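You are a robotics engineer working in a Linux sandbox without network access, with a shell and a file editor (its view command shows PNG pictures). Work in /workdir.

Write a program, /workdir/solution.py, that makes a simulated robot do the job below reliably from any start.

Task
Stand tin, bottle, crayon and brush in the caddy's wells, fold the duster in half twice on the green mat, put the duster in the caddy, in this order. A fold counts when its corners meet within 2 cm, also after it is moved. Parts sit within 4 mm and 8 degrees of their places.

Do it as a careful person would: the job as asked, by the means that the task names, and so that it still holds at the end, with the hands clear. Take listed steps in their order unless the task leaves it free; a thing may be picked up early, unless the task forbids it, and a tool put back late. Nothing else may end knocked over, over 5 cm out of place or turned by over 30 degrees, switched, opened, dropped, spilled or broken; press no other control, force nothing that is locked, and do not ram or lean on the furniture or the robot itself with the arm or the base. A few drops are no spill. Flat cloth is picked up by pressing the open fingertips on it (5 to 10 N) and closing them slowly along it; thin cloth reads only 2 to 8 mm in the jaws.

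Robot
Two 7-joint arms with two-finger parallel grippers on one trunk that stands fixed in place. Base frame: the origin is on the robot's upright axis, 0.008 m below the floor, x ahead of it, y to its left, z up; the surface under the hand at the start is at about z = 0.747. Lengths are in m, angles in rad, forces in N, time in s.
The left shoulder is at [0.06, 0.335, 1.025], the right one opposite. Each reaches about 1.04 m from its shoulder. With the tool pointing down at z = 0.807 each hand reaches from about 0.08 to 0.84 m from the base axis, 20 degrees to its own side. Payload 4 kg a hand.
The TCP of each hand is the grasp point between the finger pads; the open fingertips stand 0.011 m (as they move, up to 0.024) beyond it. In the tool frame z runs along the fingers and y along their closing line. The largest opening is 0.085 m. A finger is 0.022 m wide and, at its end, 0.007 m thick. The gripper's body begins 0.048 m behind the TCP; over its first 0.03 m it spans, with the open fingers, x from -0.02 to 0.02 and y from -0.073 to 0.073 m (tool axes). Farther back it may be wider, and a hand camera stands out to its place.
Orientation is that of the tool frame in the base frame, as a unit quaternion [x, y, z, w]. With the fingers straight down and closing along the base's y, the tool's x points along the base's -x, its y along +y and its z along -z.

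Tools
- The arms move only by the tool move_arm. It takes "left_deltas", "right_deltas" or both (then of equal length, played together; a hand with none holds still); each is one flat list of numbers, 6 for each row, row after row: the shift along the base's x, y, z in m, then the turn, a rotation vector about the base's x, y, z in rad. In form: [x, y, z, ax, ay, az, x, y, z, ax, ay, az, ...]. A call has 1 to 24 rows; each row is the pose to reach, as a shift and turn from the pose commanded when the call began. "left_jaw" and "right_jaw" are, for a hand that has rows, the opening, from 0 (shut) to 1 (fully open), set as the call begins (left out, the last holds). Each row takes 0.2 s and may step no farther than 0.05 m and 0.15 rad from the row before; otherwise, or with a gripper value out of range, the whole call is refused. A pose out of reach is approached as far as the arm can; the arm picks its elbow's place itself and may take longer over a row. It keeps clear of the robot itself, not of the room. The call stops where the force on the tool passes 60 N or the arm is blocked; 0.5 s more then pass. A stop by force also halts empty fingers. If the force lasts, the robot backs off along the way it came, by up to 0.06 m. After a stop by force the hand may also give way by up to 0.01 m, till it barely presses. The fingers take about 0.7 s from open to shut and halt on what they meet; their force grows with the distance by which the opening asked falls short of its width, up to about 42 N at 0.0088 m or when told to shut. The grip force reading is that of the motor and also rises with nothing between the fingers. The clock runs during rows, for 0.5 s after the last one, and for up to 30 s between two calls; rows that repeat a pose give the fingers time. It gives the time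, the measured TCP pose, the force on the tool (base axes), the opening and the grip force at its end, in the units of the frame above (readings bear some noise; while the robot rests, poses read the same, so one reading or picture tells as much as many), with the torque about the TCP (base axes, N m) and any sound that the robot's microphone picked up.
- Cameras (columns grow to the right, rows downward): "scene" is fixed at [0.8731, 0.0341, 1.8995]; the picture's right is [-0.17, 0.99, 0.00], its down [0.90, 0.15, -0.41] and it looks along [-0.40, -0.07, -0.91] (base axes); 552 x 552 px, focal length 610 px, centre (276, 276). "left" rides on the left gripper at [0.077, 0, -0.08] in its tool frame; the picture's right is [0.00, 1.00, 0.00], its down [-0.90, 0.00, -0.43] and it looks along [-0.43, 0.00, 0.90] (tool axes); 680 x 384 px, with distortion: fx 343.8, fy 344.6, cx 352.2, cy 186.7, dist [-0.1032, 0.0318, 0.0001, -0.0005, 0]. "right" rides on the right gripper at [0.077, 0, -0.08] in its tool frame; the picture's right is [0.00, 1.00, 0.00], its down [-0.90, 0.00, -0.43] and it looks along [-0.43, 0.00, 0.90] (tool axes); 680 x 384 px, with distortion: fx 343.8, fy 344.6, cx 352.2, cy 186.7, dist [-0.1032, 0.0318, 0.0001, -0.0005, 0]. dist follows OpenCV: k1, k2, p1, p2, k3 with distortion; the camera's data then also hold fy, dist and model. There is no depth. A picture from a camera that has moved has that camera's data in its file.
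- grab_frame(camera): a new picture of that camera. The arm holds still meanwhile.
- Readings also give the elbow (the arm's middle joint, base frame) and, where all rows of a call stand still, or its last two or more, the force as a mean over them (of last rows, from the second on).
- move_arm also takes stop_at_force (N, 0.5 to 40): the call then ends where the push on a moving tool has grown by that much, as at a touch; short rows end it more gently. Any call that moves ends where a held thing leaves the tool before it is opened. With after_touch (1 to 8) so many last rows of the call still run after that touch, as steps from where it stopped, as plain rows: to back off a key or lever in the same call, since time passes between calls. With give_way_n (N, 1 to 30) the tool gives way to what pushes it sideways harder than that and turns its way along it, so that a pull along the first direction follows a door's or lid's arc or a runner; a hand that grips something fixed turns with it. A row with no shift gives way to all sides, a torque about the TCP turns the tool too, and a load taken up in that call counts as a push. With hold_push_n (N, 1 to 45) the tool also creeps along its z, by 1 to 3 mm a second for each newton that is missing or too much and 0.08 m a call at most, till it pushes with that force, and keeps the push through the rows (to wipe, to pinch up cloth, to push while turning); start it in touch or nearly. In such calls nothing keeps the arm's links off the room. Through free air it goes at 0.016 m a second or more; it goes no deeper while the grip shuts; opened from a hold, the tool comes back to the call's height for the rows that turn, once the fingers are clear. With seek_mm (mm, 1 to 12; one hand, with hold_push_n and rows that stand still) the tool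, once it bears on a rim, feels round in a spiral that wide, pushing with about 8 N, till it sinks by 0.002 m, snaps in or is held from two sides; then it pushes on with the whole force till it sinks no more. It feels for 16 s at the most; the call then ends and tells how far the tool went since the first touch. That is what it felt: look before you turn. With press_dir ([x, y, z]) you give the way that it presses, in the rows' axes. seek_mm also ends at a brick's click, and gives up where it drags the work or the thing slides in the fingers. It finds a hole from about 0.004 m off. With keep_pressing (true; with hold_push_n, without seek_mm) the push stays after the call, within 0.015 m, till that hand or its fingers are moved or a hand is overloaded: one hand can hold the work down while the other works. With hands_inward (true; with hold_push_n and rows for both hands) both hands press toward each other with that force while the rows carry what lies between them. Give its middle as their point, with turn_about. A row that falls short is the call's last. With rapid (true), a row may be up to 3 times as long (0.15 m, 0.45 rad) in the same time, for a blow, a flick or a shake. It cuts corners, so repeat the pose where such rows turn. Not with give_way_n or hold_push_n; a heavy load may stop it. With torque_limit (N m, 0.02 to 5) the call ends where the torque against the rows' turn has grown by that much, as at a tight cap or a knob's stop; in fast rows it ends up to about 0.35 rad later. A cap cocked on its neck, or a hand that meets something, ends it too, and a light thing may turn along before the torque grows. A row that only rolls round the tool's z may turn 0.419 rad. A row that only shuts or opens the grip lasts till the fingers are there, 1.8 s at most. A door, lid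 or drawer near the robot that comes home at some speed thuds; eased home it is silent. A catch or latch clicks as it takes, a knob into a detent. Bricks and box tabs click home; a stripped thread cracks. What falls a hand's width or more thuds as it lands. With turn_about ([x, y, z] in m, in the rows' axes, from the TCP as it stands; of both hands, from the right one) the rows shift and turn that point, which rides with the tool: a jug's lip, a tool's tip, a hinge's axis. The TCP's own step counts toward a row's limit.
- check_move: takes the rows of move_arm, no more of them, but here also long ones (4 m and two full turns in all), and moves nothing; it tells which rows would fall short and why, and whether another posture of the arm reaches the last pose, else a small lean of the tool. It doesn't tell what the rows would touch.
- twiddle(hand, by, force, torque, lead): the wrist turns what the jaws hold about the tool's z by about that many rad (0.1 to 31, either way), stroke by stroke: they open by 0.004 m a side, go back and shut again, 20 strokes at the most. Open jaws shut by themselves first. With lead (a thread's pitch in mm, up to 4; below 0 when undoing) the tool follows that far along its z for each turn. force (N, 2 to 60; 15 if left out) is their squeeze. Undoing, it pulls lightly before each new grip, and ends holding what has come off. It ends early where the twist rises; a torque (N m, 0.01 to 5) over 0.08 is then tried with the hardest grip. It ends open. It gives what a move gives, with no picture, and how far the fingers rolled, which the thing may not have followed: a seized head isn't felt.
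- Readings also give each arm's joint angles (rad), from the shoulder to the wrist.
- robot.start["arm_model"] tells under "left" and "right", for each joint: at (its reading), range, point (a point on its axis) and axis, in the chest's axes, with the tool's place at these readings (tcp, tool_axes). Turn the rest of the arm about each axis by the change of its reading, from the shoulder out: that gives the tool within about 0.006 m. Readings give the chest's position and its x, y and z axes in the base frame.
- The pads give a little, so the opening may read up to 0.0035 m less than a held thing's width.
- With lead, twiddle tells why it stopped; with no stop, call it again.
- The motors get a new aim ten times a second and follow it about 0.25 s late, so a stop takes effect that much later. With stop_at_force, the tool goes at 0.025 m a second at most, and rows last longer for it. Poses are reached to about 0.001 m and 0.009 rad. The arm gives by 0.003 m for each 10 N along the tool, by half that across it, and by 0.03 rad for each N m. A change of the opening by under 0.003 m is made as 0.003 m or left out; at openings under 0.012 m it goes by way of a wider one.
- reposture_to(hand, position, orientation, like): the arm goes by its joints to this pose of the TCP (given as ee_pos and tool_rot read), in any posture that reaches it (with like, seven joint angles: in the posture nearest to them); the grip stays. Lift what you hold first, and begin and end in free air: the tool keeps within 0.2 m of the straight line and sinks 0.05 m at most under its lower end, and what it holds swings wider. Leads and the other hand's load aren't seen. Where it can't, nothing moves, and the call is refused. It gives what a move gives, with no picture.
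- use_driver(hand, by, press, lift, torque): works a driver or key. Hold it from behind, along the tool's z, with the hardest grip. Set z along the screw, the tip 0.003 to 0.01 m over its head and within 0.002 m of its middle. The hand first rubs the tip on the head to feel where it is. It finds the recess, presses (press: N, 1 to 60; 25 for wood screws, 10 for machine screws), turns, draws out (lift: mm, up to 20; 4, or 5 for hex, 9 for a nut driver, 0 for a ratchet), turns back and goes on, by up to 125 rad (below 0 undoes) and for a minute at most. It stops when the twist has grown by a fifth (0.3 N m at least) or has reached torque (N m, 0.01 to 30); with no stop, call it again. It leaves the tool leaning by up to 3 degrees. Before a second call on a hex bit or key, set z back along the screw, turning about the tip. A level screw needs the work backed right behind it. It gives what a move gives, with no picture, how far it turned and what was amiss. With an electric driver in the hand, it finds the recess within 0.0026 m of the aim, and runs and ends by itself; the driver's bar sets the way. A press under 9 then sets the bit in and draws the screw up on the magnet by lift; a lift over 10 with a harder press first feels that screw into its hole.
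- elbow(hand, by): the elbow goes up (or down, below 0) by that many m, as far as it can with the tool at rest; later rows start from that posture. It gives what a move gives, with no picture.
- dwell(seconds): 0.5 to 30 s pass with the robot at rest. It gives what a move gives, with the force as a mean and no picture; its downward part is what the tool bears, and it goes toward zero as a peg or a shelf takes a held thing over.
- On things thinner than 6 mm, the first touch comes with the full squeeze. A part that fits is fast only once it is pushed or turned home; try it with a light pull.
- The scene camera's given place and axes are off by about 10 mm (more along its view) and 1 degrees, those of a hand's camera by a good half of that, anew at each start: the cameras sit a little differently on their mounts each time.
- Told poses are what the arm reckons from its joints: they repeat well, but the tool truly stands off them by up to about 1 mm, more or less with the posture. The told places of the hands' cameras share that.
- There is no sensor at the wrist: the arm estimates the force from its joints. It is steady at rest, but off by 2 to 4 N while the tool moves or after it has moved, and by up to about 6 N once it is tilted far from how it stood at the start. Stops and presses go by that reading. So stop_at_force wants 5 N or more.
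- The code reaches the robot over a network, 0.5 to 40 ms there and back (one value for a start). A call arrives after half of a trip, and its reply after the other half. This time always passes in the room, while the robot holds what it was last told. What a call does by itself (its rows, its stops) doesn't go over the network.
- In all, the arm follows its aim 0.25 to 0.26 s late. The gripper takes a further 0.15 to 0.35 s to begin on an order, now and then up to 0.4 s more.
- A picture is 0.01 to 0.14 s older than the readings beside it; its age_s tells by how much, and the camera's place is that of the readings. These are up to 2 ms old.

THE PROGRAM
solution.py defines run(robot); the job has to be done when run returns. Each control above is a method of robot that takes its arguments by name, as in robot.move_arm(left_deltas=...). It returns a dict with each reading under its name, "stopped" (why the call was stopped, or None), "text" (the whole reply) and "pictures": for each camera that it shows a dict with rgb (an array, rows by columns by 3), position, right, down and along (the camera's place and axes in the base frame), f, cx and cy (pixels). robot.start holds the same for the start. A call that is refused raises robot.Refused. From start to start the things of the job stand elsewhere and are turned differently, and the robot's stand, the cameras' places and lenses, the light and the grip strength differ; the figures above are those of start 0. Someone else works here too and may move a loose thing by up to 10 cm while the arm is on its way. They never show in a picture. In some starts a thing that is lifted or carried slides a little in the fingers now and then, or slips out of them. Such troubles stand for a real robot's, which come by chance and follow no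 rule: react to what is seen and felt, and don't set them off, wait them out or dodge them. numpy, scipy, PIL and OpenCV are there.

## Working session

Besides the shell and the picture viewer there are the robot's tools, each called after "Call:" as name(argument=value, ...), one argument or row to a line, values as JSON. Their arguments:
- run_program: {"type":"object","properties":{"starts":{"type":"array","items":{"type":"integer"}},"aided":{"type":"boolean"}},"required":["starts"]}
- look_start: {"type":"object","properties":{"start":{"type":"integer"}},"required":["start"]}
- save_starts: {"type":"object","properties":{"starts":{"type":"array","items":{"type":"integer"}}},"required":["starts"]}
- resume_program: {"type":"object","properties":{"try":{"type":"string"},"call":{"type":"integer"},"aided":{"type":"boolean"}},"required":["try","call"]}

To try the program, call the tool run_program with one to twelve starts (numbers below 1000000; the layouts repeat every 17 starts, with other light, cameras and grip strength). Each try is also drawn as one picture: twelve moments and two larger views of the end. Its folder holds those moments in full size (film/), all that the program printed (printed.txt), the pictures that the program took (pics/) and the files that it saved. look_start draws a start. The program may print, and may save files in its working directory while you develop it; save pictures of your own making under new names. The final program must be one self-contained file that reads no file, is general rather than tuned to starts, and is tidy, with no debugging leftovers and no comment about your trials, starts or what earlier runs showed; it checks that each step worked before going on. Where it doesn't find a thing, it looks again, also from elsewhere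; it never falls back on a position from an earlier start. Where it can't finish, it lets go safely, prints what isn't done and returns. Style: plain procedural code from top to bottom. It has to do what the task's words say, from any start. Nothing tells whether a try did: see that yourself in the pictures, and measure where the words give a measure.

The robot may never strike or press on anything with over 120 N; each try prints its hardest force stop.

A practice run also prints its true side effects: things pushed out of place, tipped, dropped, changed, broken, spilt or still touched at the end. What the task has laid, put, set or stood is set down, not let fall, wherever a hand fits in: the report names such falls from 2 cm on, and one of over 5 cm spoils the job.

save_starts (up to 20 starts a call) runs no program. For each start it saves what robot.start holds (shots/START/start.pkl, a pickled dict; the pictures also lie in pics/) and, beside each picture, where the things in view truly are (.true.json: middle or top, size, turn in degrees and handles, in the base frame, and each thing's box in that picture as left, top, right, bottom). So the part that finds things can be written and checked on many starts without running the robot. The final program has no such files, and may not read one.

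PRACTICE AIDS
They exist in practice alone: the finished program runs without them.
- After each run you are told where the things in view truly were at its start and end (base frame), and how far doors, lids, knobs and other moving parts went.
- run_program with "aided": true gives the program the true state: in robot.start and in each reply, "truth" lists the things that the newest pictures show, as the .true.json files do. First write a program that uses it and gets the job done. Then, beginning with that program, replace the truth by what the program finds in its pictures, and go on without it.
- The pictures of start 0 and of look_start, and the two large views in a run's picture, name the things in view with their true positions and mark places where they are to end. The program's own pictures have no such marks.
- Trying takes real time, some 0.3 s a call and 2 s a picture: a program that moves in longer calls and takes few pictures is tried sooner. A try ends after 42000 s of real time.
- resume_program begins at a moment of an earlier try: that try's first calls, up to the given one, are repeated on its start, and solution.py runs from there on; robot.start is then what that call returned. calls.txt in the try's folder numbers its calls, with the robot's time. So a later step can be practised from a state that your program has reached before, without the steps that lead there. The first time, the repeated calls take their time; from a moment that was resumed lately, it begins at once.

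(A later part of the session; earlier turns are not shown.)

```bash
cd /workdir/dev; cat y11.py y10.py e_sight.py x_dbg.py z_run.py y2.py; cat r.sh rp.py w.sh l.sh
```

```text
def hump(hand, tip, out, along, depth):
    width = depth + 0.01
    def pose(step, height):
        return tip_pose(tip + (step / 2 - depth) * out, height, turn(0.0025 / (step + 0.007) * np.cross(UP, out)) @ tool_axes(bearing(along)), step)
    travel(hand, *pose(width, 0.1), width)
    go(hand, *pose(width, 0.025)); go(hand, *pose(width, 0.004), speed=0.05)
    move(wait=5, **PRESS, **standing([hand]))
    for step in list(np.arange(width - 0.006, 0.008, -0.006)) + [0.0]:
        place, axes = pose(max(step, 0.006), 0)
        go(hand, np.r_[place[:2], tool_pose(hand)[0][2]], axes, step, wait=1 if step else 5, **PRESS)


def by_trace(sight, crease, oc, depth, lean, lift, deep):
    way = np.cross(UP, crease); out = unit(crease + way)
    closed, tip = farthest(sight["line"], unit(crease - way)), farthest(sight["line"], out)
    travel("right", *scoop_pose(closed + 0.16 * way + 0.1 * crease, way, crease, 0.15), JAW)
    hump("left", closed, unit(crease - way), -out, depth)
    oc('pinched', hand='left')
    held = closed + 0.012 * way - 0.014 * crease
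    go("left", *reaching_pose("left", held, lift, turn(0.65 * np.cross(way, UP)) @ tool_axes(bearing(-out) - lean)), speed=0.05, wait=1)
    spot = closed + ((held - closed) @ way + 0.02) * way - 0.02 * crease
    go("right", *scoop_pose(spot + 0.06 * crease + 0.03 * way, way, crease, 0.02)); oc('raised', 0.1, 'left')
    move(speed=0.07, wait=1, right=[scoop_pose(spot + step, way, crease, height) for step, height in (
        (0.06 * crease + 0.03 * way, 0.02), (0.04 * crease, 0.002), (0.0, 0.002))])
    oc('under', 0.09)
    go("right", *scoop_pose(tip - 0.065 * way - 0.018 * crease, way, crease), speed=0.05)
    go("left", *reaching_pose("left", held - 0.012 * way, 0.008, tool_pose("left")[1]), speed=0.05)
    set_jaw("left", 0.016); shift("left", -0.04 * way + 0.03 * UP, speed=0.06); park("left")
    oc('left off', 0.09)
    seen = corner_of("right", tip, way, crease)
    print('corner moved', mm(local([*tip[:2], bearing(way)], seen)))
    spot, along = seen - deep * out, np.cross(UP, out)
    move(speed=0.04, wait=1, right=[scoop_pose(spot - 0.012 * way, way, crease), scoop_pose(spot, along, out)])
    print('on pad', corner_on_pad("right", out))
    oc('traced')
    scoop_jaws("right", spot, along, out, 0.0)
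    oc('closed')


def run(robot):
    resume(robot)
    try:
        centre = at_height(S["work"], 0)
        args = [(0.026, 0.3, 0.055, 0.018), (0.026, 0.0, 0.05, 0.024)][turn_number()]
        for trial in range(3):
            sight = see_duster(centre)
            middle, crease, size = bounds(sight, -heading(bearing(centre + [0.2, 0, 0])))
            print('STOWED', gaps(), size.round(3))
            if size.max() > 0.19 or trial == 2: break
            way = np.cross(UP, crease)
            frame = [*farthest(sight["line"], unit(way - crease))[:2], bearing(way)]
            def oc(tag, half=0.06, hand='right'):
                snap(hand, fingertips(hand), half)
                print('  ', tag, mm(local(frame, tr('duster', 'own_corners'))).tolist(), opening(hand))
            out = unit(crease + way)
            by_trace(sight, crease, oc, *args)
            hold, length = at_height(fingertips("right"), 0), SIDE / 2 ** .5 - 0.02
            carry_cloth(["right"], [(hold - back * out, height, 0.0, roll * np.cross(UP, out)) for back, height, roll in (
                (0.03, 0.07, 0.3), (0.6 * length, length, 0.1), (0.65 * length, length + 0.05, 0.0))], speed=0.08, wait=2)
            lay_out(["right"], 0.0, hold, out, length, roll=0.4)
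            print('laid', opening('right'))
            release(["right"], 0.025 * out)
    except Exception as e:
        import traceback; traceback.print_exc(file=LOG)
    finally:
        save()


def hump(tip, out, oc, depth=0.036, step_up=0.0025):
    hand, along, width = "right", np.cross(UP, out), depth + 0.01
    def pose(step, height):
        return tip_pose(tip + (step / 2 - depth) * out, height, turn(step_up / (step + 0.007) * np.cross(UP, out)) @ tool_axes(bearing(along)), step)
    park("left")
    travel(hand, *pose(width, 0.1), width)
    go(hand, *pose(width, 0.025)); go(hand, *pose(width, 0.004), speed=0.05)
    move(wait=5, **PRESS, **standing([hand]))
    steps = list(np.arange(width - 0.006, 0.008, -0.006)) + [0.0]
    for step in steps:
        place, axes = pose(max(step, 0.006), 0)
        go(hand, np.r_[place[:2], tool_pose(hand)[0][2]], axes, step, wait=1 if step else 5, **PRESS)
        if step == steps[-3]: oc('half', 0.04)
    oc('shut', 0.04)


def run(robot):
    resume(robot)
    try:
        centre = at_height(S["work"], 0)
        kind, depth = [('D', 0.024), ('D', 0.03), ('D', 0.038)][turn_number()]
        sight = see_duster(centre)
        middle, crease, size = bounds(sight, -heading(bearing(centre + [0.2, 0, 0])))
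        way = np.cross(UP, crease)
        frame = [*farthest(sight["line"], unit(way - crease))[:2], bearing(way)]
        def oc(tag, half=0.06, hand='right'):
            snap(hand, fingertips(hand), half)
            print('  ', tag, mm(local(frame, tr('duster', 'own_corners'))).tolist(), opening('right'))
        out = unit(crease - way); tip = farthest(sight["line"], out)
        hump(*dict(D=(tip, out), H=(tip - 0.006 * crease, way), N=(tip - 0.006 * way, crease))[kind], oc, depth)
        if not holds_cloth('right'): return
        hold, length = at_height(fingertips("right"), 0), SIDE / 2 ** .5 - 0.028
        tray = placed(S["caddy"], TRAY)
        direction = max((heading(S["caddy"][2] + k * np.pi / 2 + np.pi / 4) for k in range(4)), key=lambda e: e @ (crease + way))
        spin = wrap(bearing(direction) - bearing(out))
        carry_cloth(["right"], [(hold - back * out, height, 0.0, roll * np.cross(UP, out)) for back, height, roll in (
            (0.03, 0.07, 0.3), (0.6 * length, length, 0.1), (0.65 * length, length + 0.05, 0.0))], speed=0.08, wait=2)
        travel('left', at_height(fingertips('right'), 0.2) + [0, 0.3, 0], tool_axes(-np.pi / 2, 1.4)); snap('left', fingertips('right') - 0.1 * UP, 0.13); park('left')
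        lay_out(["right"], spin, tray + 0.095 * direction, direction, length, roll=0.4, floor=TRAY_FLOOR + 0.002, over=0.02)
        release(["right"], 0.02 * direction)
        sight = see_duster(tray)
        print('STOWED', gaps(), own(direction))
    except Exception as e:
        import traceback; traceback.print_exc(file=LOG)
    finally:
        save()


# ---------------------------------------------------------------- seeing the duster

def choose_workplace():
    """The frame of the square on which the duster is spread: on the mat, clear of the caddy and before the robot."""
    rim = local(S["mat"], placed(S["caddy"], outline(*CADDY_HALF, 0, 0, 0.01)[0]))
    ahead = max(-MAT_HALF[0] + 0.045 + SIDE / 2, local(S["mat"], [0.52, 0.05, 0])[0])
    aside = np.clip(local(S["mat"], [0.5, 0.02, 0])[1], rim[:, 1].max() + 0.06 + SIDE / 2, MAT_HALF[1] - 0.04 - SIDE / 2)
    S["work"] = np.r_[placed(S["mat"], [ahead, aside, 0])[:2], S["mat"][2]]


def duster_outline(views, centre, half):
    """The duster's outline as points 2 mm apart, anticlockwise, and for each whether the mat shows beside it."""
    grid = level_grid(centre, half, 0.001, 0.001)
    cloth, seen = True, False
    for view in views:
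        pixels = project(view, grid)
        shows = sample(unhidden(view), pixels) > 0.99
        cloth, seen = cloth & ((sample(colours(view)["cloth"], pixels) > 0.6) | ~shows), seen | shows
    seen &= (np.abs(local(S["mat"], grid)[..., :2]) < MAT_HALF - 0.004).all(-1)
    patch = largest_patch(cv2.morphologyEx((cloth & seen).astype(np.uint8), cv2.MORPH_OPEN, np.ones((3, 3))))
    if patch.sum() < 800:
        return np.zeros((0, 3)), np.zeros(0, bool)
    column, row = max(cv2.findContours(patch.astype(np.uint8), cv2.RETR_EXTERNAL, cv2.CHAIN_APPROX_NONE)[0], key=len)[:, 0].T
    line = ndimage.gaussian_filter1d(grid[row, column], 1.5, axis=0, mode="wrap")
    run = np.cumsum(np.linalg.norm(line - np.roll(line, 1, 0), axis=1))
    picks = np.searchsorted(run, np.arange(0, run[-1], 0.002))
    return line[picks], cv2.erode(seen.astype(np.uint8), np.ones((5, 5)), borderValue=0)[row, column][picks] > 0


def fit_line(points):
    """A point on the line through these points, its direction along them and how far they stray from it."""
    middle = points.mean(0)
    along = np.linalg.svd(points - middle, full_matrices=False)[2][0]
    along = along * np.sign(along @ (points[-1] - points[0]))
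    return middle, along, np.cross(points - middle, along)[:, 2].std()


def find_corners(views, line, clear):
    """The pointed places of an outline, each with its tip, its two sides and how much it looks like a flat corner (0 to 1)."""
    if len(line) < 50:
        return []
    back, ahead = unit(np.roll(line, 12, 0) - line), unit(np.roll(line, -12, 0) - line)
    angles = np.arctan2(np.cross(ahead, back)[:, 2], (ahead * back).sum(1)) % (2 * np.pi)
    corners = []
    for i in np.flatnonzero((angles < 2.45) & (angles == ndimage.minimum_filter1d(angles, 21, mode="wrap")) & clear):
        arms = [np.take(line, i + way * np.arange(3, min(160, len(line) // 2)), axis=0, mode="wrap") for way in (1, -1)]
        (first, along, stray), (second, other, other_stray) = [fit_line(arm[:17]) for arm in arms]
        angle = np.arctan2(np.cross(along, other)[2], along @ other)
        tip = first + along * np.cross(second - first, other)[2] / max(np.sin(angle), 0.1)
        blunt = np.linalg.norm(tip - line[i])
        tip = tip if blunt < 0.008 else line[i]
        lengths = [next((0.002 * n for n in range(10, len(arm), 3) if fit_line(arm[:n])[2] > 0.0007 + 0.000012 * n), 0.002 * len(arm)) for arm in arms]
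        wedge = tip + np.array([a * along + b * other for a in np.arange(0.005, 0.055, 0.0025) for b in np.arange(0.005, 0.06 - a, 0.0025)])
        shades = [sample(cv2.GaussianBlur(contrast_image(view), (0, 0), 1.0), project(view, wedge)) for view in views
                  if sample(unhidden(view), project(view, wedge)).min() > 0.99]
        uneven = np.mean([np.linalg.norm(shade.std(0)) for shade in shades]) if shades else 3.0
        height = max(end_height(views, tip, -unit(3 * a + b)) for a, b in ((along, other), (other, along)))
        doubt = np.sum(np.square([(angle - np.pi / 2) / 0.15, max(stray, other_stray) / 0.0012, blunt / 0.008, uneven / 4, height / 0.007]))
        corners.append(dict(tip=tip, index=i, sides=(along, other), lengths=lengths, angle=angle, inward=unit(along + other), rating=1 / (1 + doubt),
                            pointed=1.05 < angle < 1.85 and blunt < 0.006))
        corners[-1]["info"] = (np.degrees(angle), 1000 * max(stray, other_stray), 1000 * blunt, uneven, 1000 * height)  # DBG
    return corners


def straight_edges(sight):
    """The long straight stretches of the outline, as (first end, second end) anticlockwise."""
    line = sight["line"]
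    for first in range(0, len(line), 3):
        for count in range(min(164, len(line) // 2), 84, -4):
            picks = (first + np.arange(count)) % len(line)
            middle, along, _ = fit_line(line[picks])
            if np.abs(np.cross(line[picks] - middle, along)[:, 2]).max() < 0.006 and sight["clear"][picks].all():
                yield tuple(middle + along * ((line[end] - middle) @ along) for end in picks[[0, -1]])
                break


def end_height(views, end, out):
    """How high the duster stands where it ends along `out`, from how differently the two cameras see that end."""
    grid = level_grid(end, 0.04, 0.0005, 0.001)
    reaches, slopes = [], []
    for view in views:
        camera = camera_pose(view)[0]
        patch = largest_patch(sample(colours(view)["cloth"], project(view, grid)) > 0.6)
        reaches.append((grid[patch] @ out).max(initial=end @ out))
        slopes.append((end - camera) @ out / (camera[2] - S["table"]))
    return (reaches[0] - reaches[-1]) * (slopes[0] - slopes[-1]) / max((slopes[0] - slopes[-1]) ** 2, 0.1)


def read_duster(views, centre, half):
    line, clear = duster_outline(views, centre, half)
    area = np.cross(line, np.roll(line, -1, 0))[:, 2].sum() / 2
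    sight = dict(views=views, line=line, clear=clear, area=area, corners=find_corners(views, line, clear))
    sketch(sight, centre, half)  # DBG
    return sight


def overlook(hand, centre):
    """The pose from which the hand's camera looks down on this place from the hand's own side."""
    yaw = S["work"][2] - SENSE[hand] * np.pi / 2
    place = at_height(centre, 0.35) + 0.14 * heading(yaw)
    return place, reaching(hand, place, tool_axes(yaw))


def see_duster(centre):
    """Look down on the duster from both sides, with both hands empty."""
    for _ in range(3):
        travel_both({hand: overlook(hand, centre) for hand in HANDS}, JAW)
        sight = read_duster([look(hand) for hand in HANDS], centre, 0.36)
        if sight["area"] > 0.008 and np.linalg.norm((sight["line"].mean(0) - centre)[:2]) < 0.13:
            S["heap"] = np.zeros((0, 3))
            return sight
        if sight["area"] <= 0.008:
            note_duster(survey("left"))
        centre = (sight["line"] if sight["area"] > 0.008 else np.vstack([S["heap"], centre])).mean(0)
    raise RuntimeError("the duster was not found")


import pickle, time, sys
PICS = []
NAMES = {'tin': 'wax tin', 'bottle': 'oil bottle', 'crayon': 'filler crayon', 'brush': 'buffing brush'}
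np.set_printoptions(suppress=True, linewidth=200)
def keep(view, reply):
    f = sys._getframe(2); tags = []
    while f is not None and len(tags) < 3: tags.append(f.f_code.co_name); f = f.f_back
    PICS.append(dict(view, truth=reply.get('truth'), tag='<'.join(tags), t=S['now']['time'], S={k: (dict(v) if isinstance(v, dict) else v) for k, v in S.items() if k not in ('robot', 'now', 'truth', 'oc')}))
    for t in reply.get('truth') or []:
        S.setdefault('truth', {})[t['name'] + ('' if 'centre' in t else ' top')] = t
def tr(name, key=None):
    t = S.get('truth', {}).get(NAMES.get(name, name))
    if t is None: return np.nan if key else ''
    return np.array(t[key]) if key else ' '.join(str(t[k]) for k in ('centre', 'yaw', 'tilt', 'own_corners', 'lies_open') if k in t)
def save():
    pickle.dump(PICS, open('pics.pkl', 'wb'))
def say(tag, h):
    n = S['now']
    extra = [l for l in n['text'].split('\n') if not l.startswith(('left_', 'right_', 'time', 'chest', 'left joints', 'right joints'))]
    print(tag, n['time'], h, n[h + '_ee_pos'], 'F', n[h + '_ft_force'], 'w', n[h + '_gripper_width'], 'gf', n[h + '_gripper_force'], 'q', np.round(n[h + '_joint angles'], 1).tolist(), [e[:150] for e in extra] or '')
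_print = print
LOG = open('log.txt', 'w')
def print(*a):
    _print('%3d' % len(PICS), *a, file=LOG, flush=True)

MOVES = open('moves.txt', 'w')
def trace(paths):
    n = S['now']
    for h in paths: _print(len(PICS), n['time'], h, n[h + '_ee_pos'], np.round(n[h + '_joint angles'], 1).tolist(), n[h + '_ft_force'], n[h + '_gripper_width'], file=MOVES, flush=True)

def ortho(views, centre, half, n=360):
    g = level_grid(centre, half, 2 * half / n, 0.001)[:n, :n][::-1, ::-1]
    num = den = 0
    for k, v in enumerate(views):
        px = project(v, g); w = (sample(unhidden(v), px) + 1e-3) * sample(np.ones(v['rgb'].shape[:2]), px) * (1 if k == 0 else 1e-2)
        num = num + sample(v['rgb'], px) * w[..., None]; den = den + w[..., None]
    a = np.ascontiguousarray((num / np.maximum(den, 1e-9)).astype(np.uint8))
    return a, lambda p: (int((centre[1] + half - p[1]) / (2 * half) * n - .5), int((centre[0] + half - p[0]) / (2 * half) * n - .5))
def sketch(s, centre, half):
    if half > .3 and len(s['line']): centre = (s['line'].max(0) + s['line'].min(0)) / 2; half = max(.13, np.ptp(s['line'], axis=0).max() / 2 + .03)
    a, px = ortho(s['views'], centre, half)
    for p in s['line'][::2]: cv2.circle(a, px(p), 0, (0, 255, 255))
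    for c in s['corners']: cv2.circle(a, px(c['tip']), 3, (255, 0, 0)); cv2.putText(a, '%d' % (100 * c['rating']), px(c['tip']), 0, .45, (255, 255, 255))
    oc = tr('duster', 'own_corners')
    if np.ndim(oc):
        for p in oc: cv2.drawMarker(a, px(p), (0, 0, 255), cv2.MARKER_CROSS, 7)
        for c in s['corners']:
            if c['rating'] > .08: print('      corner', c['tip'][:2].round(3), 'r %.2f' % c['rating'], np.round(c['info'], 1), np.round(c['lengths'], 2), 'd %.0f' % (1000 * np.linalg.norm(oc - c['tip'], axis=1).min()))
    print('  duster area %.4f' % s['area'], tr('duster'))
    cv2.putText(a, str(len(PICS)), (3, 14), 0, .5, (255, 255, 255))
    cv2.imwrite('d%03d.png' % len(PICS), a[..., ::-1])
def peek():
    a = look('scene')['rgb']; a = cv2.resize(a[60:500, 80:520], (360, 360), interpolation=cv2.INTER_AREA)
    print('  peek', [opening(h) for h in HANDS], tr('duster'))
    cv2.putText(a, str(len(PICS)), (3, 14), 0, .5, (255, 255, 255)); cv2.imwrite('d%03d.png' % len(PICS), a[..., ::-1])
def resume(robot):
    import glob
    d = min((pickle.load(open(f, 'rb')) for f in glob.glob('/workdir/dev/rp/*.pkl')), key=lambda d: abs(d['t'] - robot.start['time']) / 100 + np.linalg.norm(d['p'] - robot.start['left_ee_pos']))
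    S.clear(); S.update(d['S']); S.update(robot=robot, now=robot.start); S.setdefault('grip', {})
def snap(hand, p, half=0.06):
    v = look(hand); c = project(v, p); r = int(half * v['f'] / np.linalg.norm(p - v['position']))
    a = cv2.getRectSubPix(v['rgb'], (2 * r, 2 * r), (float(c[0]), float(c[1]))); a = cv2.resize(a, (360, 360), interpolation=cv2.INTER_CUBIC)
    cv2.putText(a, str(len(PICS)), (3, 14), 0, .5, (255, 255, 255)); cv2.imwrite('d%03d.png' % len(PICS), a[..., ::-1])
def gaps():
    c = tr('duster', 'own_corners')
    if not np.ndim(c): return ''
    return 'gaps %s z %s' % ([int(1000 * np.linalg.norm(c[i] - c[j])) for i, j in ((0, 1), (2, 3), (1, 2), (3, 0), (0, 2), (1, 3))], (1000 * (c[:, 2] - S['table'])).round())
def mm(a): return np.round(1000 * np.array(a)).astype(int)
def peek():
    v = look('scene'); p = tr('duster', 'centre'); c = project(v, p); r = int(0.22 * v['f'] / np.linalg.norm(p - v['position']))
    a = cv2.getRectSubPix(v['rgb'], (2 * r, 2 * r), (float(c[0]), float(c[1]))); a = cv2.resize(a, (360, 360), interpolation=cv2.INTER_CUBIC)
    print('  peek', [opening(h) for h in HANDS], gaps())
    cv2.putText(a, str(len(PICS)), (3, 14), 0, .5, (255, 255, 255)); cv2.imwrite('d%03d.png' % len(PICS), a[..., ::-1])
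def own(out):
    c = tr('duster', 'own_corners')
    return mm(local([*c.mean(0)[:2], bearing(out)], c)).tolist() if np.ndim(c) else ''
def turn_number():
    import os
    k = len(os.listdir('/workdir/dev/count')); open('/workdir/dev/count/%d' % k, 'w'); return k


def run(robot):
    S.clear()
    S.update(robot=robot, now=robot.start, table=TABLE_GUESS, poses={}, grip={},
             mount={camera: np.zeros(6) for camera in HANDS + ("scene",)})
    try:
        learn_bench()
        for name in THINGS:
            stand_thing(name)
        choose_workplace()
        print('CLOTH', S["work"].round(3))
        tips = spread_duster(S["heap"].mean(0) if len(S["heap"]) else at_height(S["work"], 0))
        print('FLAT', S["now"]["time"])
        half = fold_once(tips)
        quarter = half and fold_again(*half)
        if quarter:
            check_caddy([0, 0, CADDY_TOP])
            stow_duster(*quarter)
    except RuntimeError as e:
        print('FAILED', e); _print('FAILED', e)
    finally:
        save()


def run(robot):
    resume(robot)
    try:
        S['v'] = dict(short=0.004, stroke=0.012, stow='N')
        tips = spread_duster(at_height(S["work"], 0))
        half = fold_once(tips)
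        quarter = half and fold_again(*half)
        if quarter:
            stow_duster(*quarter)
    except Exception as e:
        import traceback; traceback.print_exc(file=LOG)
        print('FAILED', e); _print('FAILED', e)
    finally:
        save()
#!/bin/bash
# r.sh n scale ncols : logs and all pictures of the last n runs
cd /workdir; for r in $(ls runs | tail -${1:-1}); do echo $r; dev/l.sh $r "duster area|  corner |peek|left the tool"; done; ALL=1 dev/w.sh ${2:-0.75} ${3:-4} $(ls runs | tail -${1:-1})
import sys,pickle
for a in sys.argv[1:]:
    R,n=a.split(':'); n=int(n)
    P=pickle.load(open('/workdir/runs/%s/pics.pkl'%R,'rb'))[n-1]
    l=[l for l in open('/workdir/runs/%s/calls.txt'%R) if 'grab_frame' in l]
    N=len(pickle.load(open('/workdir/runs/%s/pics.pkl'%R,'rb')))
    pickle.dump(dict(S=P['S'],t=P['t'],p=P['hands']['left'][0]),open('/workdir/dev/rp/%s_%d.pkl'%(R,n),'wb'))
    print(R,n,P['t'],l[n-1+len(l)-N].strip()[:50])
#!/bin/bash
# w.sh scale ncols run[:first[:last]]... ; only the pictures of rounds unless ALL=1
cd /workdir; python3 - "$@" <<'P'
import sys,glob,cv2,re,os,numpy as np
sc,nc=float(sys.argv[1]),int(sys.argv[2]); ims=[]
for a in sys.argv[3:]:
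    R,*ab=a.split(':'); ab=[int(x) for x in ab]+[0,9999][len(ab):]; R='runs/'+R
    ns={int(l.split()[0]) for l in open(R+'/log.txt') if re.search('ROUND|FOLD|STOWED',l)}
    ims+=[cv2.imread(f) for f in sorted(glob.glob(R+'/d[0-9]*.png')) for n in [int(f.split('/d')[-1][:3])] if ab[0]<=n<=ab[1] and (os.environ.get('ALL') or n in ns)]
    if not os.environ.get('PACK'): ims+=[np.zeros((360,360,3),np.uint8)]*(-len(ims)%nc)
ims+=[np.zeros((360,360,3),np.uint8)]*(-len(ims)%nc)
o=np.vstack([np.hstack(ims[i:i+nc]) for i in range(0,len(ims),nc)]);cv2.imwrite('dev/t.png',cv2.resize(o,None,fx=sc,fy=sc,interpolation=cv2.INTER_AREA))
P
#!/bin/bash
# cloth part of the log, short
cd /workdir; R=${1:-$(ls -d runs/* | tail -1)}; [ -d "$R" ] || R=runs/$R
(grep -q CLOTH $R/log.txt && sed -n '/CLOTH/,$p' $R/log.txt || cat $R/log.txt) | sed 's/ gf.*q \[[^]]*\]//' | grep -Ev "${2:-duster area|  corner |peek}" | cut -c1-${3:-170}
```

```bash
cd /workdir/dev; cat g_spread.py; ls -t ../runs | head -5
```

```text
# ---------------------------------------------------------------- spreading the duster

def see_closely(hand, spot):
    """The duster's outline round a spot, from above it."""
    yaw = S["work"][2] - SENSE[hand] * np.pi / 2
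    travel(hand, *touch_pose(hand, spot - 0.02 * heading(yaw), 0.16), JAW)
    return read_duster([look(hand)], spot, 0.14)


def corner_toward(sight, out):
    """The corner at which the outline reaches farthest along `out`, or None where it ends blunt."""
    farthest = (sight["line"] @ out).max(initial=-1)
    pointed = [corner for corner in sight["corners"] if corner["pointed"] and corner["tip"] @ out > farthest - 0.008 and corner["inward"] @ out < -0.85]
    return max(pointed, key=lambda corner: corner["rating"], default=None)


def blunt_end(sight, out):
    """The middle of the fold at which the outline ends along `out`, and the depth of the flap that such a fold hides."""
    line = sight["line"]
    end = line[line @ out > (line @ out).max() - 0.01]
    return end.mean(0), max(np.ptp(end @ np.cross(UP, out)) / 2 - 0.005, 0.005)


def untuck(hand, near, depth, out):
    """Roll out a corner that is tucked under, by drawing the cloth back over it and out again."""
    depth = np.clip(depth, 0.015, 0.06)
    behind, way = near - (depth + 0.022) * out, (2 * depth + 0.035) * out
    print('   untuck', hand, near.round(3), round(depth, 3))  # DBG
    travel(hand, *touch_pose(hand, behind, 0.11), 0.0)
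    drag({hand: (behind, behind - way)})
    drag({hand: (near - 0.018 * out - way, near - 0.016 * out)})


def uncurl(hand, near, depth, out):
    """Stroke a corner that stands up down, and stiffen it with a pinch along its middle."""
    tip = near + depth * out
    axes = pinch_axes(hand, tip - 0.032 * out, bearing(out))
    print('   uncurl', hand, near.round(3), round(depth, 3))  # DBG
    if axes is not None and travel(hand, *reaching_pose(hand, near - 0.045 * out, 0.11, axes), 0.0):
        move(speed=0.15, **{hand: [tip_pose(near - 0.045 * out, 0.012, axes)]})
        move(speed=0.05, **{hand: [tip_pose(spot, height, axes) for spot, height in (
            (near - 0.02 * out, 0.007), (tip - 0.012 * out, 0.004), (tip - 0.012 * out, 0.03))]})
        pinch({hand: (tip - 0.032 * out, axes)})
        unpinch([hand])


def hang_by_corner(corner):
    """Lift the duster by a corner and lay it across the workplace, so that the opposite corner trails. Gives that corner, or None."""
    work = S["work"]
    direction, end = heading(work[2] + 0.8), placed(work, [0.18, 0.16, 0])
    park("right")
    close = [each for each in see_closely("left", corner["tip"])["corners"] if np.linalg.norm(each["tip"] - corner["tip"]) < 0.035]
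    if not close:
        return None
    corner = min(close, key=lambda each: np.linalg.norm(each["tip"] - corner["tip"]))
    ridge, inset = bearing(-corner["inward"]), 0.02 if corner["rating"] > 0.15 else 0.032
    spin, length = wrap(bearing(direction) - ridge), np.sqrt(2) * SIDE - inset - 0.008
    if not take_cloth({"left": (corner["tip"] + inset * corner["inward"], ridge)}, spin, PINCH if corner["rating"] > 0.2 else 0.052):
        return None
    spin = np.clip(wrist_yaw("left") + spin, -2.8, 1.5) - wrist_yaw("left")
    if not lay_out(["left"], spin, end, direction, length):
        return None
    peek()  # DBG
    near = end - length * direction
    for attempt in range(3):
        sight = see_closely("right", near)
        opposite = corner_toward(sight, -direction)
        if opposite or attempt == 2 or sight["area"] < 0.003:
            print('   kite', opposite and mm([np.linalg.norm(opposite["tip"] - end), opposite["rating"], *opposite["lengths"]]))  # DBG
            return opposite if opposite and np.linalg.norm(opposite["tip"] - end) > length - 0.035 - 0.035 * (opposite["rating"] > 0.3) else None
        near, depth = blunt_end(sight, -direction)
        untuck("right", near, depth, -direction)


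def stretch(opposite):
    """With one corner in the left hand, take the hem by the opposite corner and lay the duster down between them."""
    work = S["work"]
    side = int(opposite["lengths"][0] < min(0.09, opposite["lengths"][1]))
    hem = opposite["sides"][side]
    across = unit(opposite["inward"] - (opposite["inward"] @ hem) * hem)
    spot = opposite["tip"] + np.clip(opposite["lengths"][side] - 0.01, 0.05, 0.08) * hem + 0.022 * across
    spin = wrap(work[2] + np.pi / 2 - bearing(fingertips("left") - spot))
    if take_cloth({"right": (spot, bearing(hem))}, spin):
        lay_out(HANDS, spin, placed(work, [0.14, 0, 0]), heading(work[2]), 0.74 * SIDE, slack=0.014)


def likely_hems(sight, used):
    """The duster's straight edges, first those that most look like a whole hem; the one that faces `used` is where it was last held.

    Each is given as its direction and two ridges to take it by: on the tip of a corner, else just inside the edge."""
    hems = []
    for ends in straight_edges(sight):
        along, ridges = unit(ends[1] - ends[0]), []
        out = np.cross(along, UP)
        likeness = np.linalg.norm(ends[1] - ends[0]) - 0.15 * (out @ used > 0.9)
        for end, inward in zip(ends, (along, -along)):
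            corner = max((each for each in sight["corners"] if np.linalg.norm(each["tip"] - end) < 0.015),
                         key=lambda each: each["rating"], default=dict(rating=0.0))
            likeness += 0.15 * np.sqrt(corner["rating"])
            if corner["rating"] > 0.15:
                ridges.append((corner["tip"] + 0.016 * corner["inward"], bearing(-corner["inward"])))
            else:
                ridges.append((end + 0.045 * inward - 0.028 * out, bearing(along)))
        hems.append((likeness, along, ridges))
    hems.sort(key=lambda hem: -hem[0])
    return [hem[1:] for hem in hems if hem[0] > 0.28]


def hem_grips(hem):
    """The ridges by which each hand takes this hem, the spin that lays it across the robot and the way it then faces; or None."""
    along, (first, second) = hem
    ridges = dict(zip(hands_for(first[0], second[0]), (first, second)))
    spin = wrap(S["work"][2] + np.pi / 2 - bearing(ridges["left"][0] - ridges["right"][0]))
    if all(pinch_axes(hand, *ridge, spin) is not None for hand, ridge in ridges.items()):
        return ridges, spin, turn(spin * UP) @ np.cross(along, UP)
    return None


def fetch_duster(sight):
    """Lift the duster by any place at which the fingers have room, and lay it on the workplace."""
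    spots = level_grid(sight["line"].mean(0), 0.2, 0.015, 0).reshape(-1, 3)
    border = sight["line"][:, :2].astype(np.float32)
    inside = np.array([cv2.pointPolygonTest(border, (float(x), float(y)), True) for x, y, _ in spots])
    for spot in spots[np.argsort(-inside)[:np.sum(inside > 0.012)]]:
        for hand in sorted(HANDS, key=lambda each: np.linalg.norm(spot - SHOULDER[each])):
            for ridge in bearing(spot - SHOULDER[hand]) + np.array([0, 0.8, -0.8]):
                if ground(spot) < CADDY_TOP and pinch_axes(hand, spot, ridge) is not None:
                    print('   fetch', hand)  # DBG
                    park(other_hand(hand))
                    if take_cloth({hand: (spot, ridge)}, 0.0):
                        direction = heading(S["work"][2] + 0.8)
                        lay_out([hand], 0.0, at_height(S["work"], 0) + 0.19 * direction, direction, 0.28, over=0.14)
                    return


def lay_anew(sight, used, idle, turn_over):
    """Hang the duster up and lay it out again: by a hem if one shows, else by two opposite corners, else by any place.

    `idle` counts the layings that have not opened it further. Gives the way the held edge faces."""
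    work = S["work"]
    plan = next(filter(None, map(hem_grips, likely_hems(sight, used))), None) if idle % 3 < 2 else None
    if ground(sight["line"]).any() or not sight["corners"] or idle % 5 == 4:
        fetch_duster(sight)
        used = heading(work[2] + 0.8)
    elif plan:
        ridges, spin, used = plan
        used = -used if turn_over else used
        print('   by hem', 'over' * int(turn_over))  # DBG
        if take_cloth(ridges, spin):
            lay_out(HANDS, spin, at_height(work, 0) + (SIDE / 2 - 0.02) * used, used, SIDE - 0.03, slack=0.01)
    else:
        opposite = hang_by_corner(max(sight["corners"], key=lambda corner: np.sqrt(corner["rating"]) - corner["tip"] @ used))
        used = heading(work[2] + (0.0 if opposite else 0.8))
        if opposite:
            stretch(opposite)
    put_down()
    return used


def put_down():
    """Lay what the hands still hold of the duster on the workplace, and let go."""
    holding = [hand for hand in HANDS if holds_cloth(hand)]
    height = max((fingertips(hand)[2] - S["table"] for hand in holding), default=0.0)
    if height > 0.035:
        if len(holding) == 1:
            park(other_hand(holding[0]))
        spots = {hand: local(S["work"], fingertips(hand)) for hand in holding}
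        middle = np.mean(list(spots.values()), 0)
        way = 1.0 if middle[0] < 0 else -1.0
        move(speed=0.12, **{hand: [reaching_pose(hand, placed(S["work"], spots[hand] - middle + [way * ahead, 0, 0]), level,
                                                 tool_axes(bearing(tool_pose(hand)[1][:, 0])))
                                   for ahead, level in ((-0.45 * height, height), (0.45 * height, 0.012))] for hand in holding})
    if holding:
        unpinch(holding)


def diagonals(sight):
    """The four directions in which the corners of a nearly open duster should point, anticlockwise."""
    angle = np.radians(cv2.minAreaRect((1000 * sight["line"][:, :2]).astype(np.float32))[2])
    return [heading(angle + np.pi / 4 + quarter * np.pi / 2) for quarter in range(4)]


def dog_ear(sight, out):
    """For the corner of the nearly open duster that should point along `out`: where it is folded, how deep, and the way it unfolds."""
    line = sight["line"]
    line = line[np.linalg.norm(line - line[np.argmax(line @ out)], axis=1) < 0.12]
    frame = [0, 0, bearing(out) - np.pi / 4]
    square = placed(frame, local(frame, line).max(0))
    gaps = np.linalg.norm(line - square, axis=1)
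    near = line[gaps < gaps.min() + 0.004].mean(0)
    return near, gaps.min(), unit((square - near) * [1, 1, 0] + 0.01 * out)


def pull_flat(ways):
    """Draw two opposite corners apart, each from a start to an end."""
    ways = dict(zip(hands_for(ways[0][0], ways[1][0]), ways))
    travel_both({hand: touch_pose(hand, ways[hand][0], 0.12) for hand in HANDS}, 0.0)
    drag(ways)


def spread_duster(centre):
    """Get the duster to lie open and flat on the mat. Gives its four corners, anticlockwise."""
    used, largest, idle, shares = np.zeros(3), 0.0, 0, []
    for round_ in range(40):
        sight = see_duster(centre)
        centre, outs, share = sight["line"].mean(0), diagonals(sight), sight["area"] / SIDE ** 2
        corners = [corner_toward(sight, out) for out in outs]
        ears = [dog_ear(sight, out) for out in outs]
        tips = np.array([corner["tip"] if corner else near + depth * out for corner, (near, depth, out) in zip(corners, ears)])
        heights = [end_height(sight["views"], ear[0], out) for ear, out in zip(ears, outs)]
        sides = np.linalg.norm(tips - np.roll(tips, 1, 0), axis=1)
        spans = np.linalg.norm(tips[:2] - tips[2:], axis=1)
        lenience = 0.0003 * np.clip(round_ - 8, 0, 15)
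        curls = [k for k in range(4) if heights[k] > 0.008 + lenience]
        tucks = [k for k in range(4) if not corners[k] and ears[k][1] > 0.01 and k not in curls]
        nearly = share > 0.8 and max(ear[1] for ear in ears) < 0.06 and sight["clear"].all()
        print('ROUND', round_, S["now"]["time"], 'area %.2f' % share, ''.join(str(int(bool(c))) for c in corners), 'h', mm(heights), 'depth', mm([e[1] for e in ears]), mm(sides), mm(spans))  # DBG
        if nearly and not curls + tucks and share > 0.96 - 4 * lenience and sides.min() > SIDE - 0.007 - lenience and np.ptp(spans) < 0.008 + lenience:
            return tips
        shares.append(share)
        if not nearly or len(shares) > 2 and share < max(shares[:-2]) + 0.01 and (tucks or len(shares) > 4 or share < 0.96):
            idle, largest = (0, share) if share > min(largest + 0.03, 0.8) else (idle + 1, share if idle % 3 == 2 else largest)
            used = lay_anew(sight, used, idle, turn_over=nearly and bool(tucks))
            centre, shares = at_height(S["work"], 0), []
        elif curls + tucks and len(shares) % 2 == 0:
            for k in curls + tucks:
                hand = min(hands_for(tips[k], centre), key=lambda each: k in curls and pinch_axes(each, tips[k] - 0.02 * outs[k], bearing(outs[k])) is None)
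                park(other_hand(hand))
                (uncurl if k in curls else untuck)(hand, *ears[k])
        else:
            ways = [(near - 0.65 * depth * unfold if k in tucks else tips[k] - 0.021 * outs[k], tips.mean(0) + (SIDE / np.sqrt(2) - 0.019) * outs[k])
                    for k, (near, depth, unfold) in enumerate(ears)]
            for first in np.argsort(spans):
                pull_flat(ways[first::2])
    raise RuntimeError("the duster would not lie flat")
098_start2
097_start2
096_start2
095_start2
094_start2
```

View /workdir/start0/pics/000_scene.png

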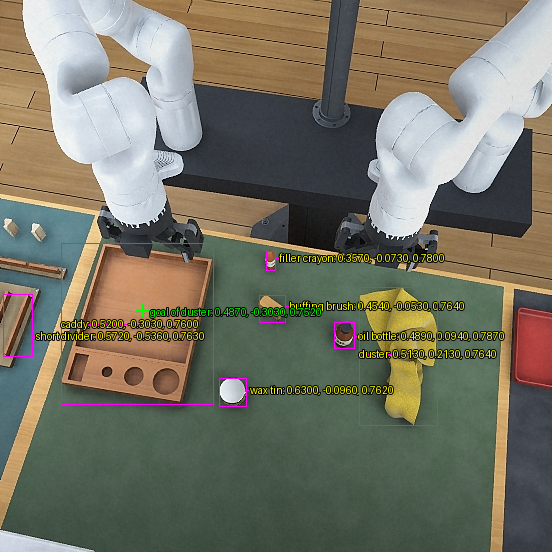

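```bash
cd /workdir; dev/r.sh 1 0.9 4; grep -n "^def " dev/d_stand.py dev/c_things.py; sed -n '/^def check_caddy/,/^def /p;/^def obstacles/,/^def /p;/^def clearance/,/^def /p;/^def ground/,/^def /p' dev/d_stand.py
```

```text
098_start2
  2 STOWED gaps [6, 3, 11, 7, 6, 11] z [7. 8. 1. 1.] [0.162 0.158]
  3    pinched [[-3, -3, 6], [-9, -4, 8], [0, -2, 1], [-3, 1, 1]] 0.0039
  4    raised [[-12, -25, 8], [-19, -25, 9], [-8, -21, 1], [-10, -18, 1]] 0.0021
  5    under [[-12, -25, 8], [-19, -25, 9], [-8, -21, 1], [-10, -18, 1]] 0.0852
  6    left off [[-12, -21, 9], [-20, -21, 9], [-7, -16, 1], [-10, -14, 1]] 0.0852
  7 corner moved [-13 -14   0]
  8 on pad (np.float64(0.01550000000000001), np.float64(0.012))
  9    traced [[-12, -21, 9], [-20, -21, 9], [-8, -15, 1], [-10, -14, 1]] 0.0852
 10    closed [[-8, -26, 8], [-16, -26, 9], [-4, -19, 1], [-6, -19, 1]] 0.0027
 10 laid 0.0027
 12 STOWED gaps [17, 2, 27, 14, 12, 29] z [9. 9. 1. 1.] [0.163 0.157]
 13    pinched [[-6, -5, 10], [-22, -4, 9], [4, 2, 1], [5, 3, 1]] 0.0045
 14    raised [[0, -91, 7], [-14, -81, 8], [12, -74, 1], [14, -75, 2]] 0.0027
 15    under [[-5, -103, 6], [-11, -89, 7], [11, -89, 1], [12, -90, 2]] 0.0855
 16    left off [[18, -89, 6], [13, -77, 9], [28, -72, 1], [31, -73, 2]] 0.0852
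 17 corner moved [  4 -14   0]
 18 on pad (np.float64(0.039500000000000035), np.float64(0.0445))
 19    traced [[51, -81, 7], [50, -75, 10], [56, -63, 1], [60, -63, 2]] 0.0852
 20    closed [[51, -81, 7], [48, -74, 10], [56, -63, 1], [60, -63, 2]] 0.0
 20 laid 0.0
 22 STOWED gaps [7, 4, 16, 20, 19, 18] z [ 7. 10.  1.  2.] [0.16 0.16]
dev/d_stand.py:5:def look_from(hand, target, distance, aside=0.0, lean=0.0):
dev/d_stand.py:11:def survey(hand, round_=0):
dev/d_stand.py:18:def locate_caddy(views):
dev/d_stand.py:34:def feel_table():
dev/d_stand.py:45:def learn_bench():
dev/d_stand.py:81:def note_duster(views):
dev/d_stand.py:92:def well_place(name, height):
dev/d_stand.py:96:def obstacles(name):
dev/d_stand.py:104:def clearance(place, axes, width, points):
dev/d_stand.py:118:def grips(thing, pose, lean):
dev/d_stand.py:139:def merit(hand, place, axes, width, points):
dev/d_stand.py:148:def plan_carry(hand, name, pose, goal, tips=(0.0,), yaws=np.arange(24) * np.pi / 12):
dev/d_stand.py:170:def free_places(name, near):
dev/d_stand.py:178:def plan_step(name, pose):
dev/d_stand.py:196:def look_at_thing(name, near, aside=-1.1):
dev/d_stand.py:202:def locate_thing(name):
dev/d_stand.py:223:def take_thing(hand, name, grip, width):
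dev/d_stand.py:242:def in_hand(hand, held):
dev/d_stand.py:248:def in_tool(hand, pose):
dev/d_stand.py:253:def seen_in_hand(view, hand, thing, held):
dev/d_stand.py:270:def lower_thing(hand, held, height):
dev/d_stand.py:276:def insert_thing(hand, name, held, width, first_sight):
dev/d_stand.py:311:def passing_height(thing, held, width, mark, points):
dev/d_stand.py:320:def carry_thing(hand, name, held, end, above):
dev/d_stand.py:339:def let_go(hand, width):
dev/d_stand.py:345:def check_caddy(target):
dev/d_stand.py:358:def is_seated(view, name):
dev/d_stand.py:373:def stand_thing(name):
dev/c_things.py:5:def facing(thing, eye, points):
dev/c_things.py:14:def shape(thing):
dev/c_things.py:30:def body(thing, pose):
dev/c_things.py:35:def middle_of(thing, pose):
dev/c_things.py:39:def thing_edges(thing, eye, up):
dev/c_things.py:66:def contrast_image(view):
dev/c_things.py:72:def likeness(view, thing, feet, axes):
dev/c_things.py:96:def fit_thing(view, thing, pose, loose, frame=np.eye(3), reaches=(7, 4, 2.5, 2.5)):
dev/c_things.py:124:def attitudes(thing, fallen):
dev/c_things.py:132:def ground(points):
dev/c_things.py:139:def search_thing(views, thing, centres, fallen=False):
dev/c_things.py:154:def mat_places():
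dev/c_things.py:159:def rate_thing(view, thing, pose):
dev/c_things.py:170:def spot_thing(view, thing, near):
dev/c_things.py:180:def likely_places(views, thing, fallen):
def obstacles(name):
    """Points on the other things, the caddy and the duster."""
    points = [body(THINGS[other], pose) for other, pose in S["poses"].items() if other != name and pose is not None]
    caddy = [outline(*CADDY_HALF, 0, z, 0.008)[0] for z in (0.01, CADDY_TOP - 0.002)]
    caddy += [[[x, y, CADDY_TOP - 0.002] for x in np.linspace(-0.11, 0.11, 23) for y in (0.078, 0.1, 0.125)]]
    return np.vstack(points + [placed(S["caddy"], np.vstack(caddy)), S["heap"]])


def clearance(place, axes, width, points):
def clearance(place, axes, width, points):
    """How far the gripper and its camera stay from these points."""
    tip, inner = tip_reach(width), width / 2
    own = (points - place) @ axes
    own[:, 1] = np.abs(own[:, 1])
    boxes = np.array([[[-0.011, inner - 0.008, tip - 0.016], [0.011, inner + 0.010, tip]],
                      [[-0.012, inner - 0.008, tip - 0.036], [0.012, inner + 0.018, tip - 0.016]],
                      [[-0.02, 0.0, -0.08], [0.02, max(inner + 0.034, 0.062), tip - 0.05]],
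                      [[-0.02, inner, tip - 0.05], [0.02, inner + 0.034, tip - 0.036]],
                      [[-0.047, 0.0, -0.3], [0.047, 0.064, -0.07]],
                      [[0.04, 0.0, -0.18], [0.11, 0.04, -0.068]]])[:, :, None]
    return np.linalg.norm(np.maximum(np.maximum(boxes[:, 0] - own, own - boxes[:, 1]), 0), axis=-1).min()


def grips(thing, pose, lean):
def check_caddy(target):
    """A close picture of this place on the caddy (in its own frame), which is looked for anew if it has moved."""
    park("left")
    for _ in range(3):
        view = look_from("right", placed(S["caddy"], target), 0.26, -0.6)
        frame, share = fit_caddy(view, S["caddy"], 14)
        if share > 0.55:
            S["caddy"] = frame
            return view
        locate_caddy([view])
    raise RuntimeError("the caddy was lost from sight")


def is_seated(view, name):
```

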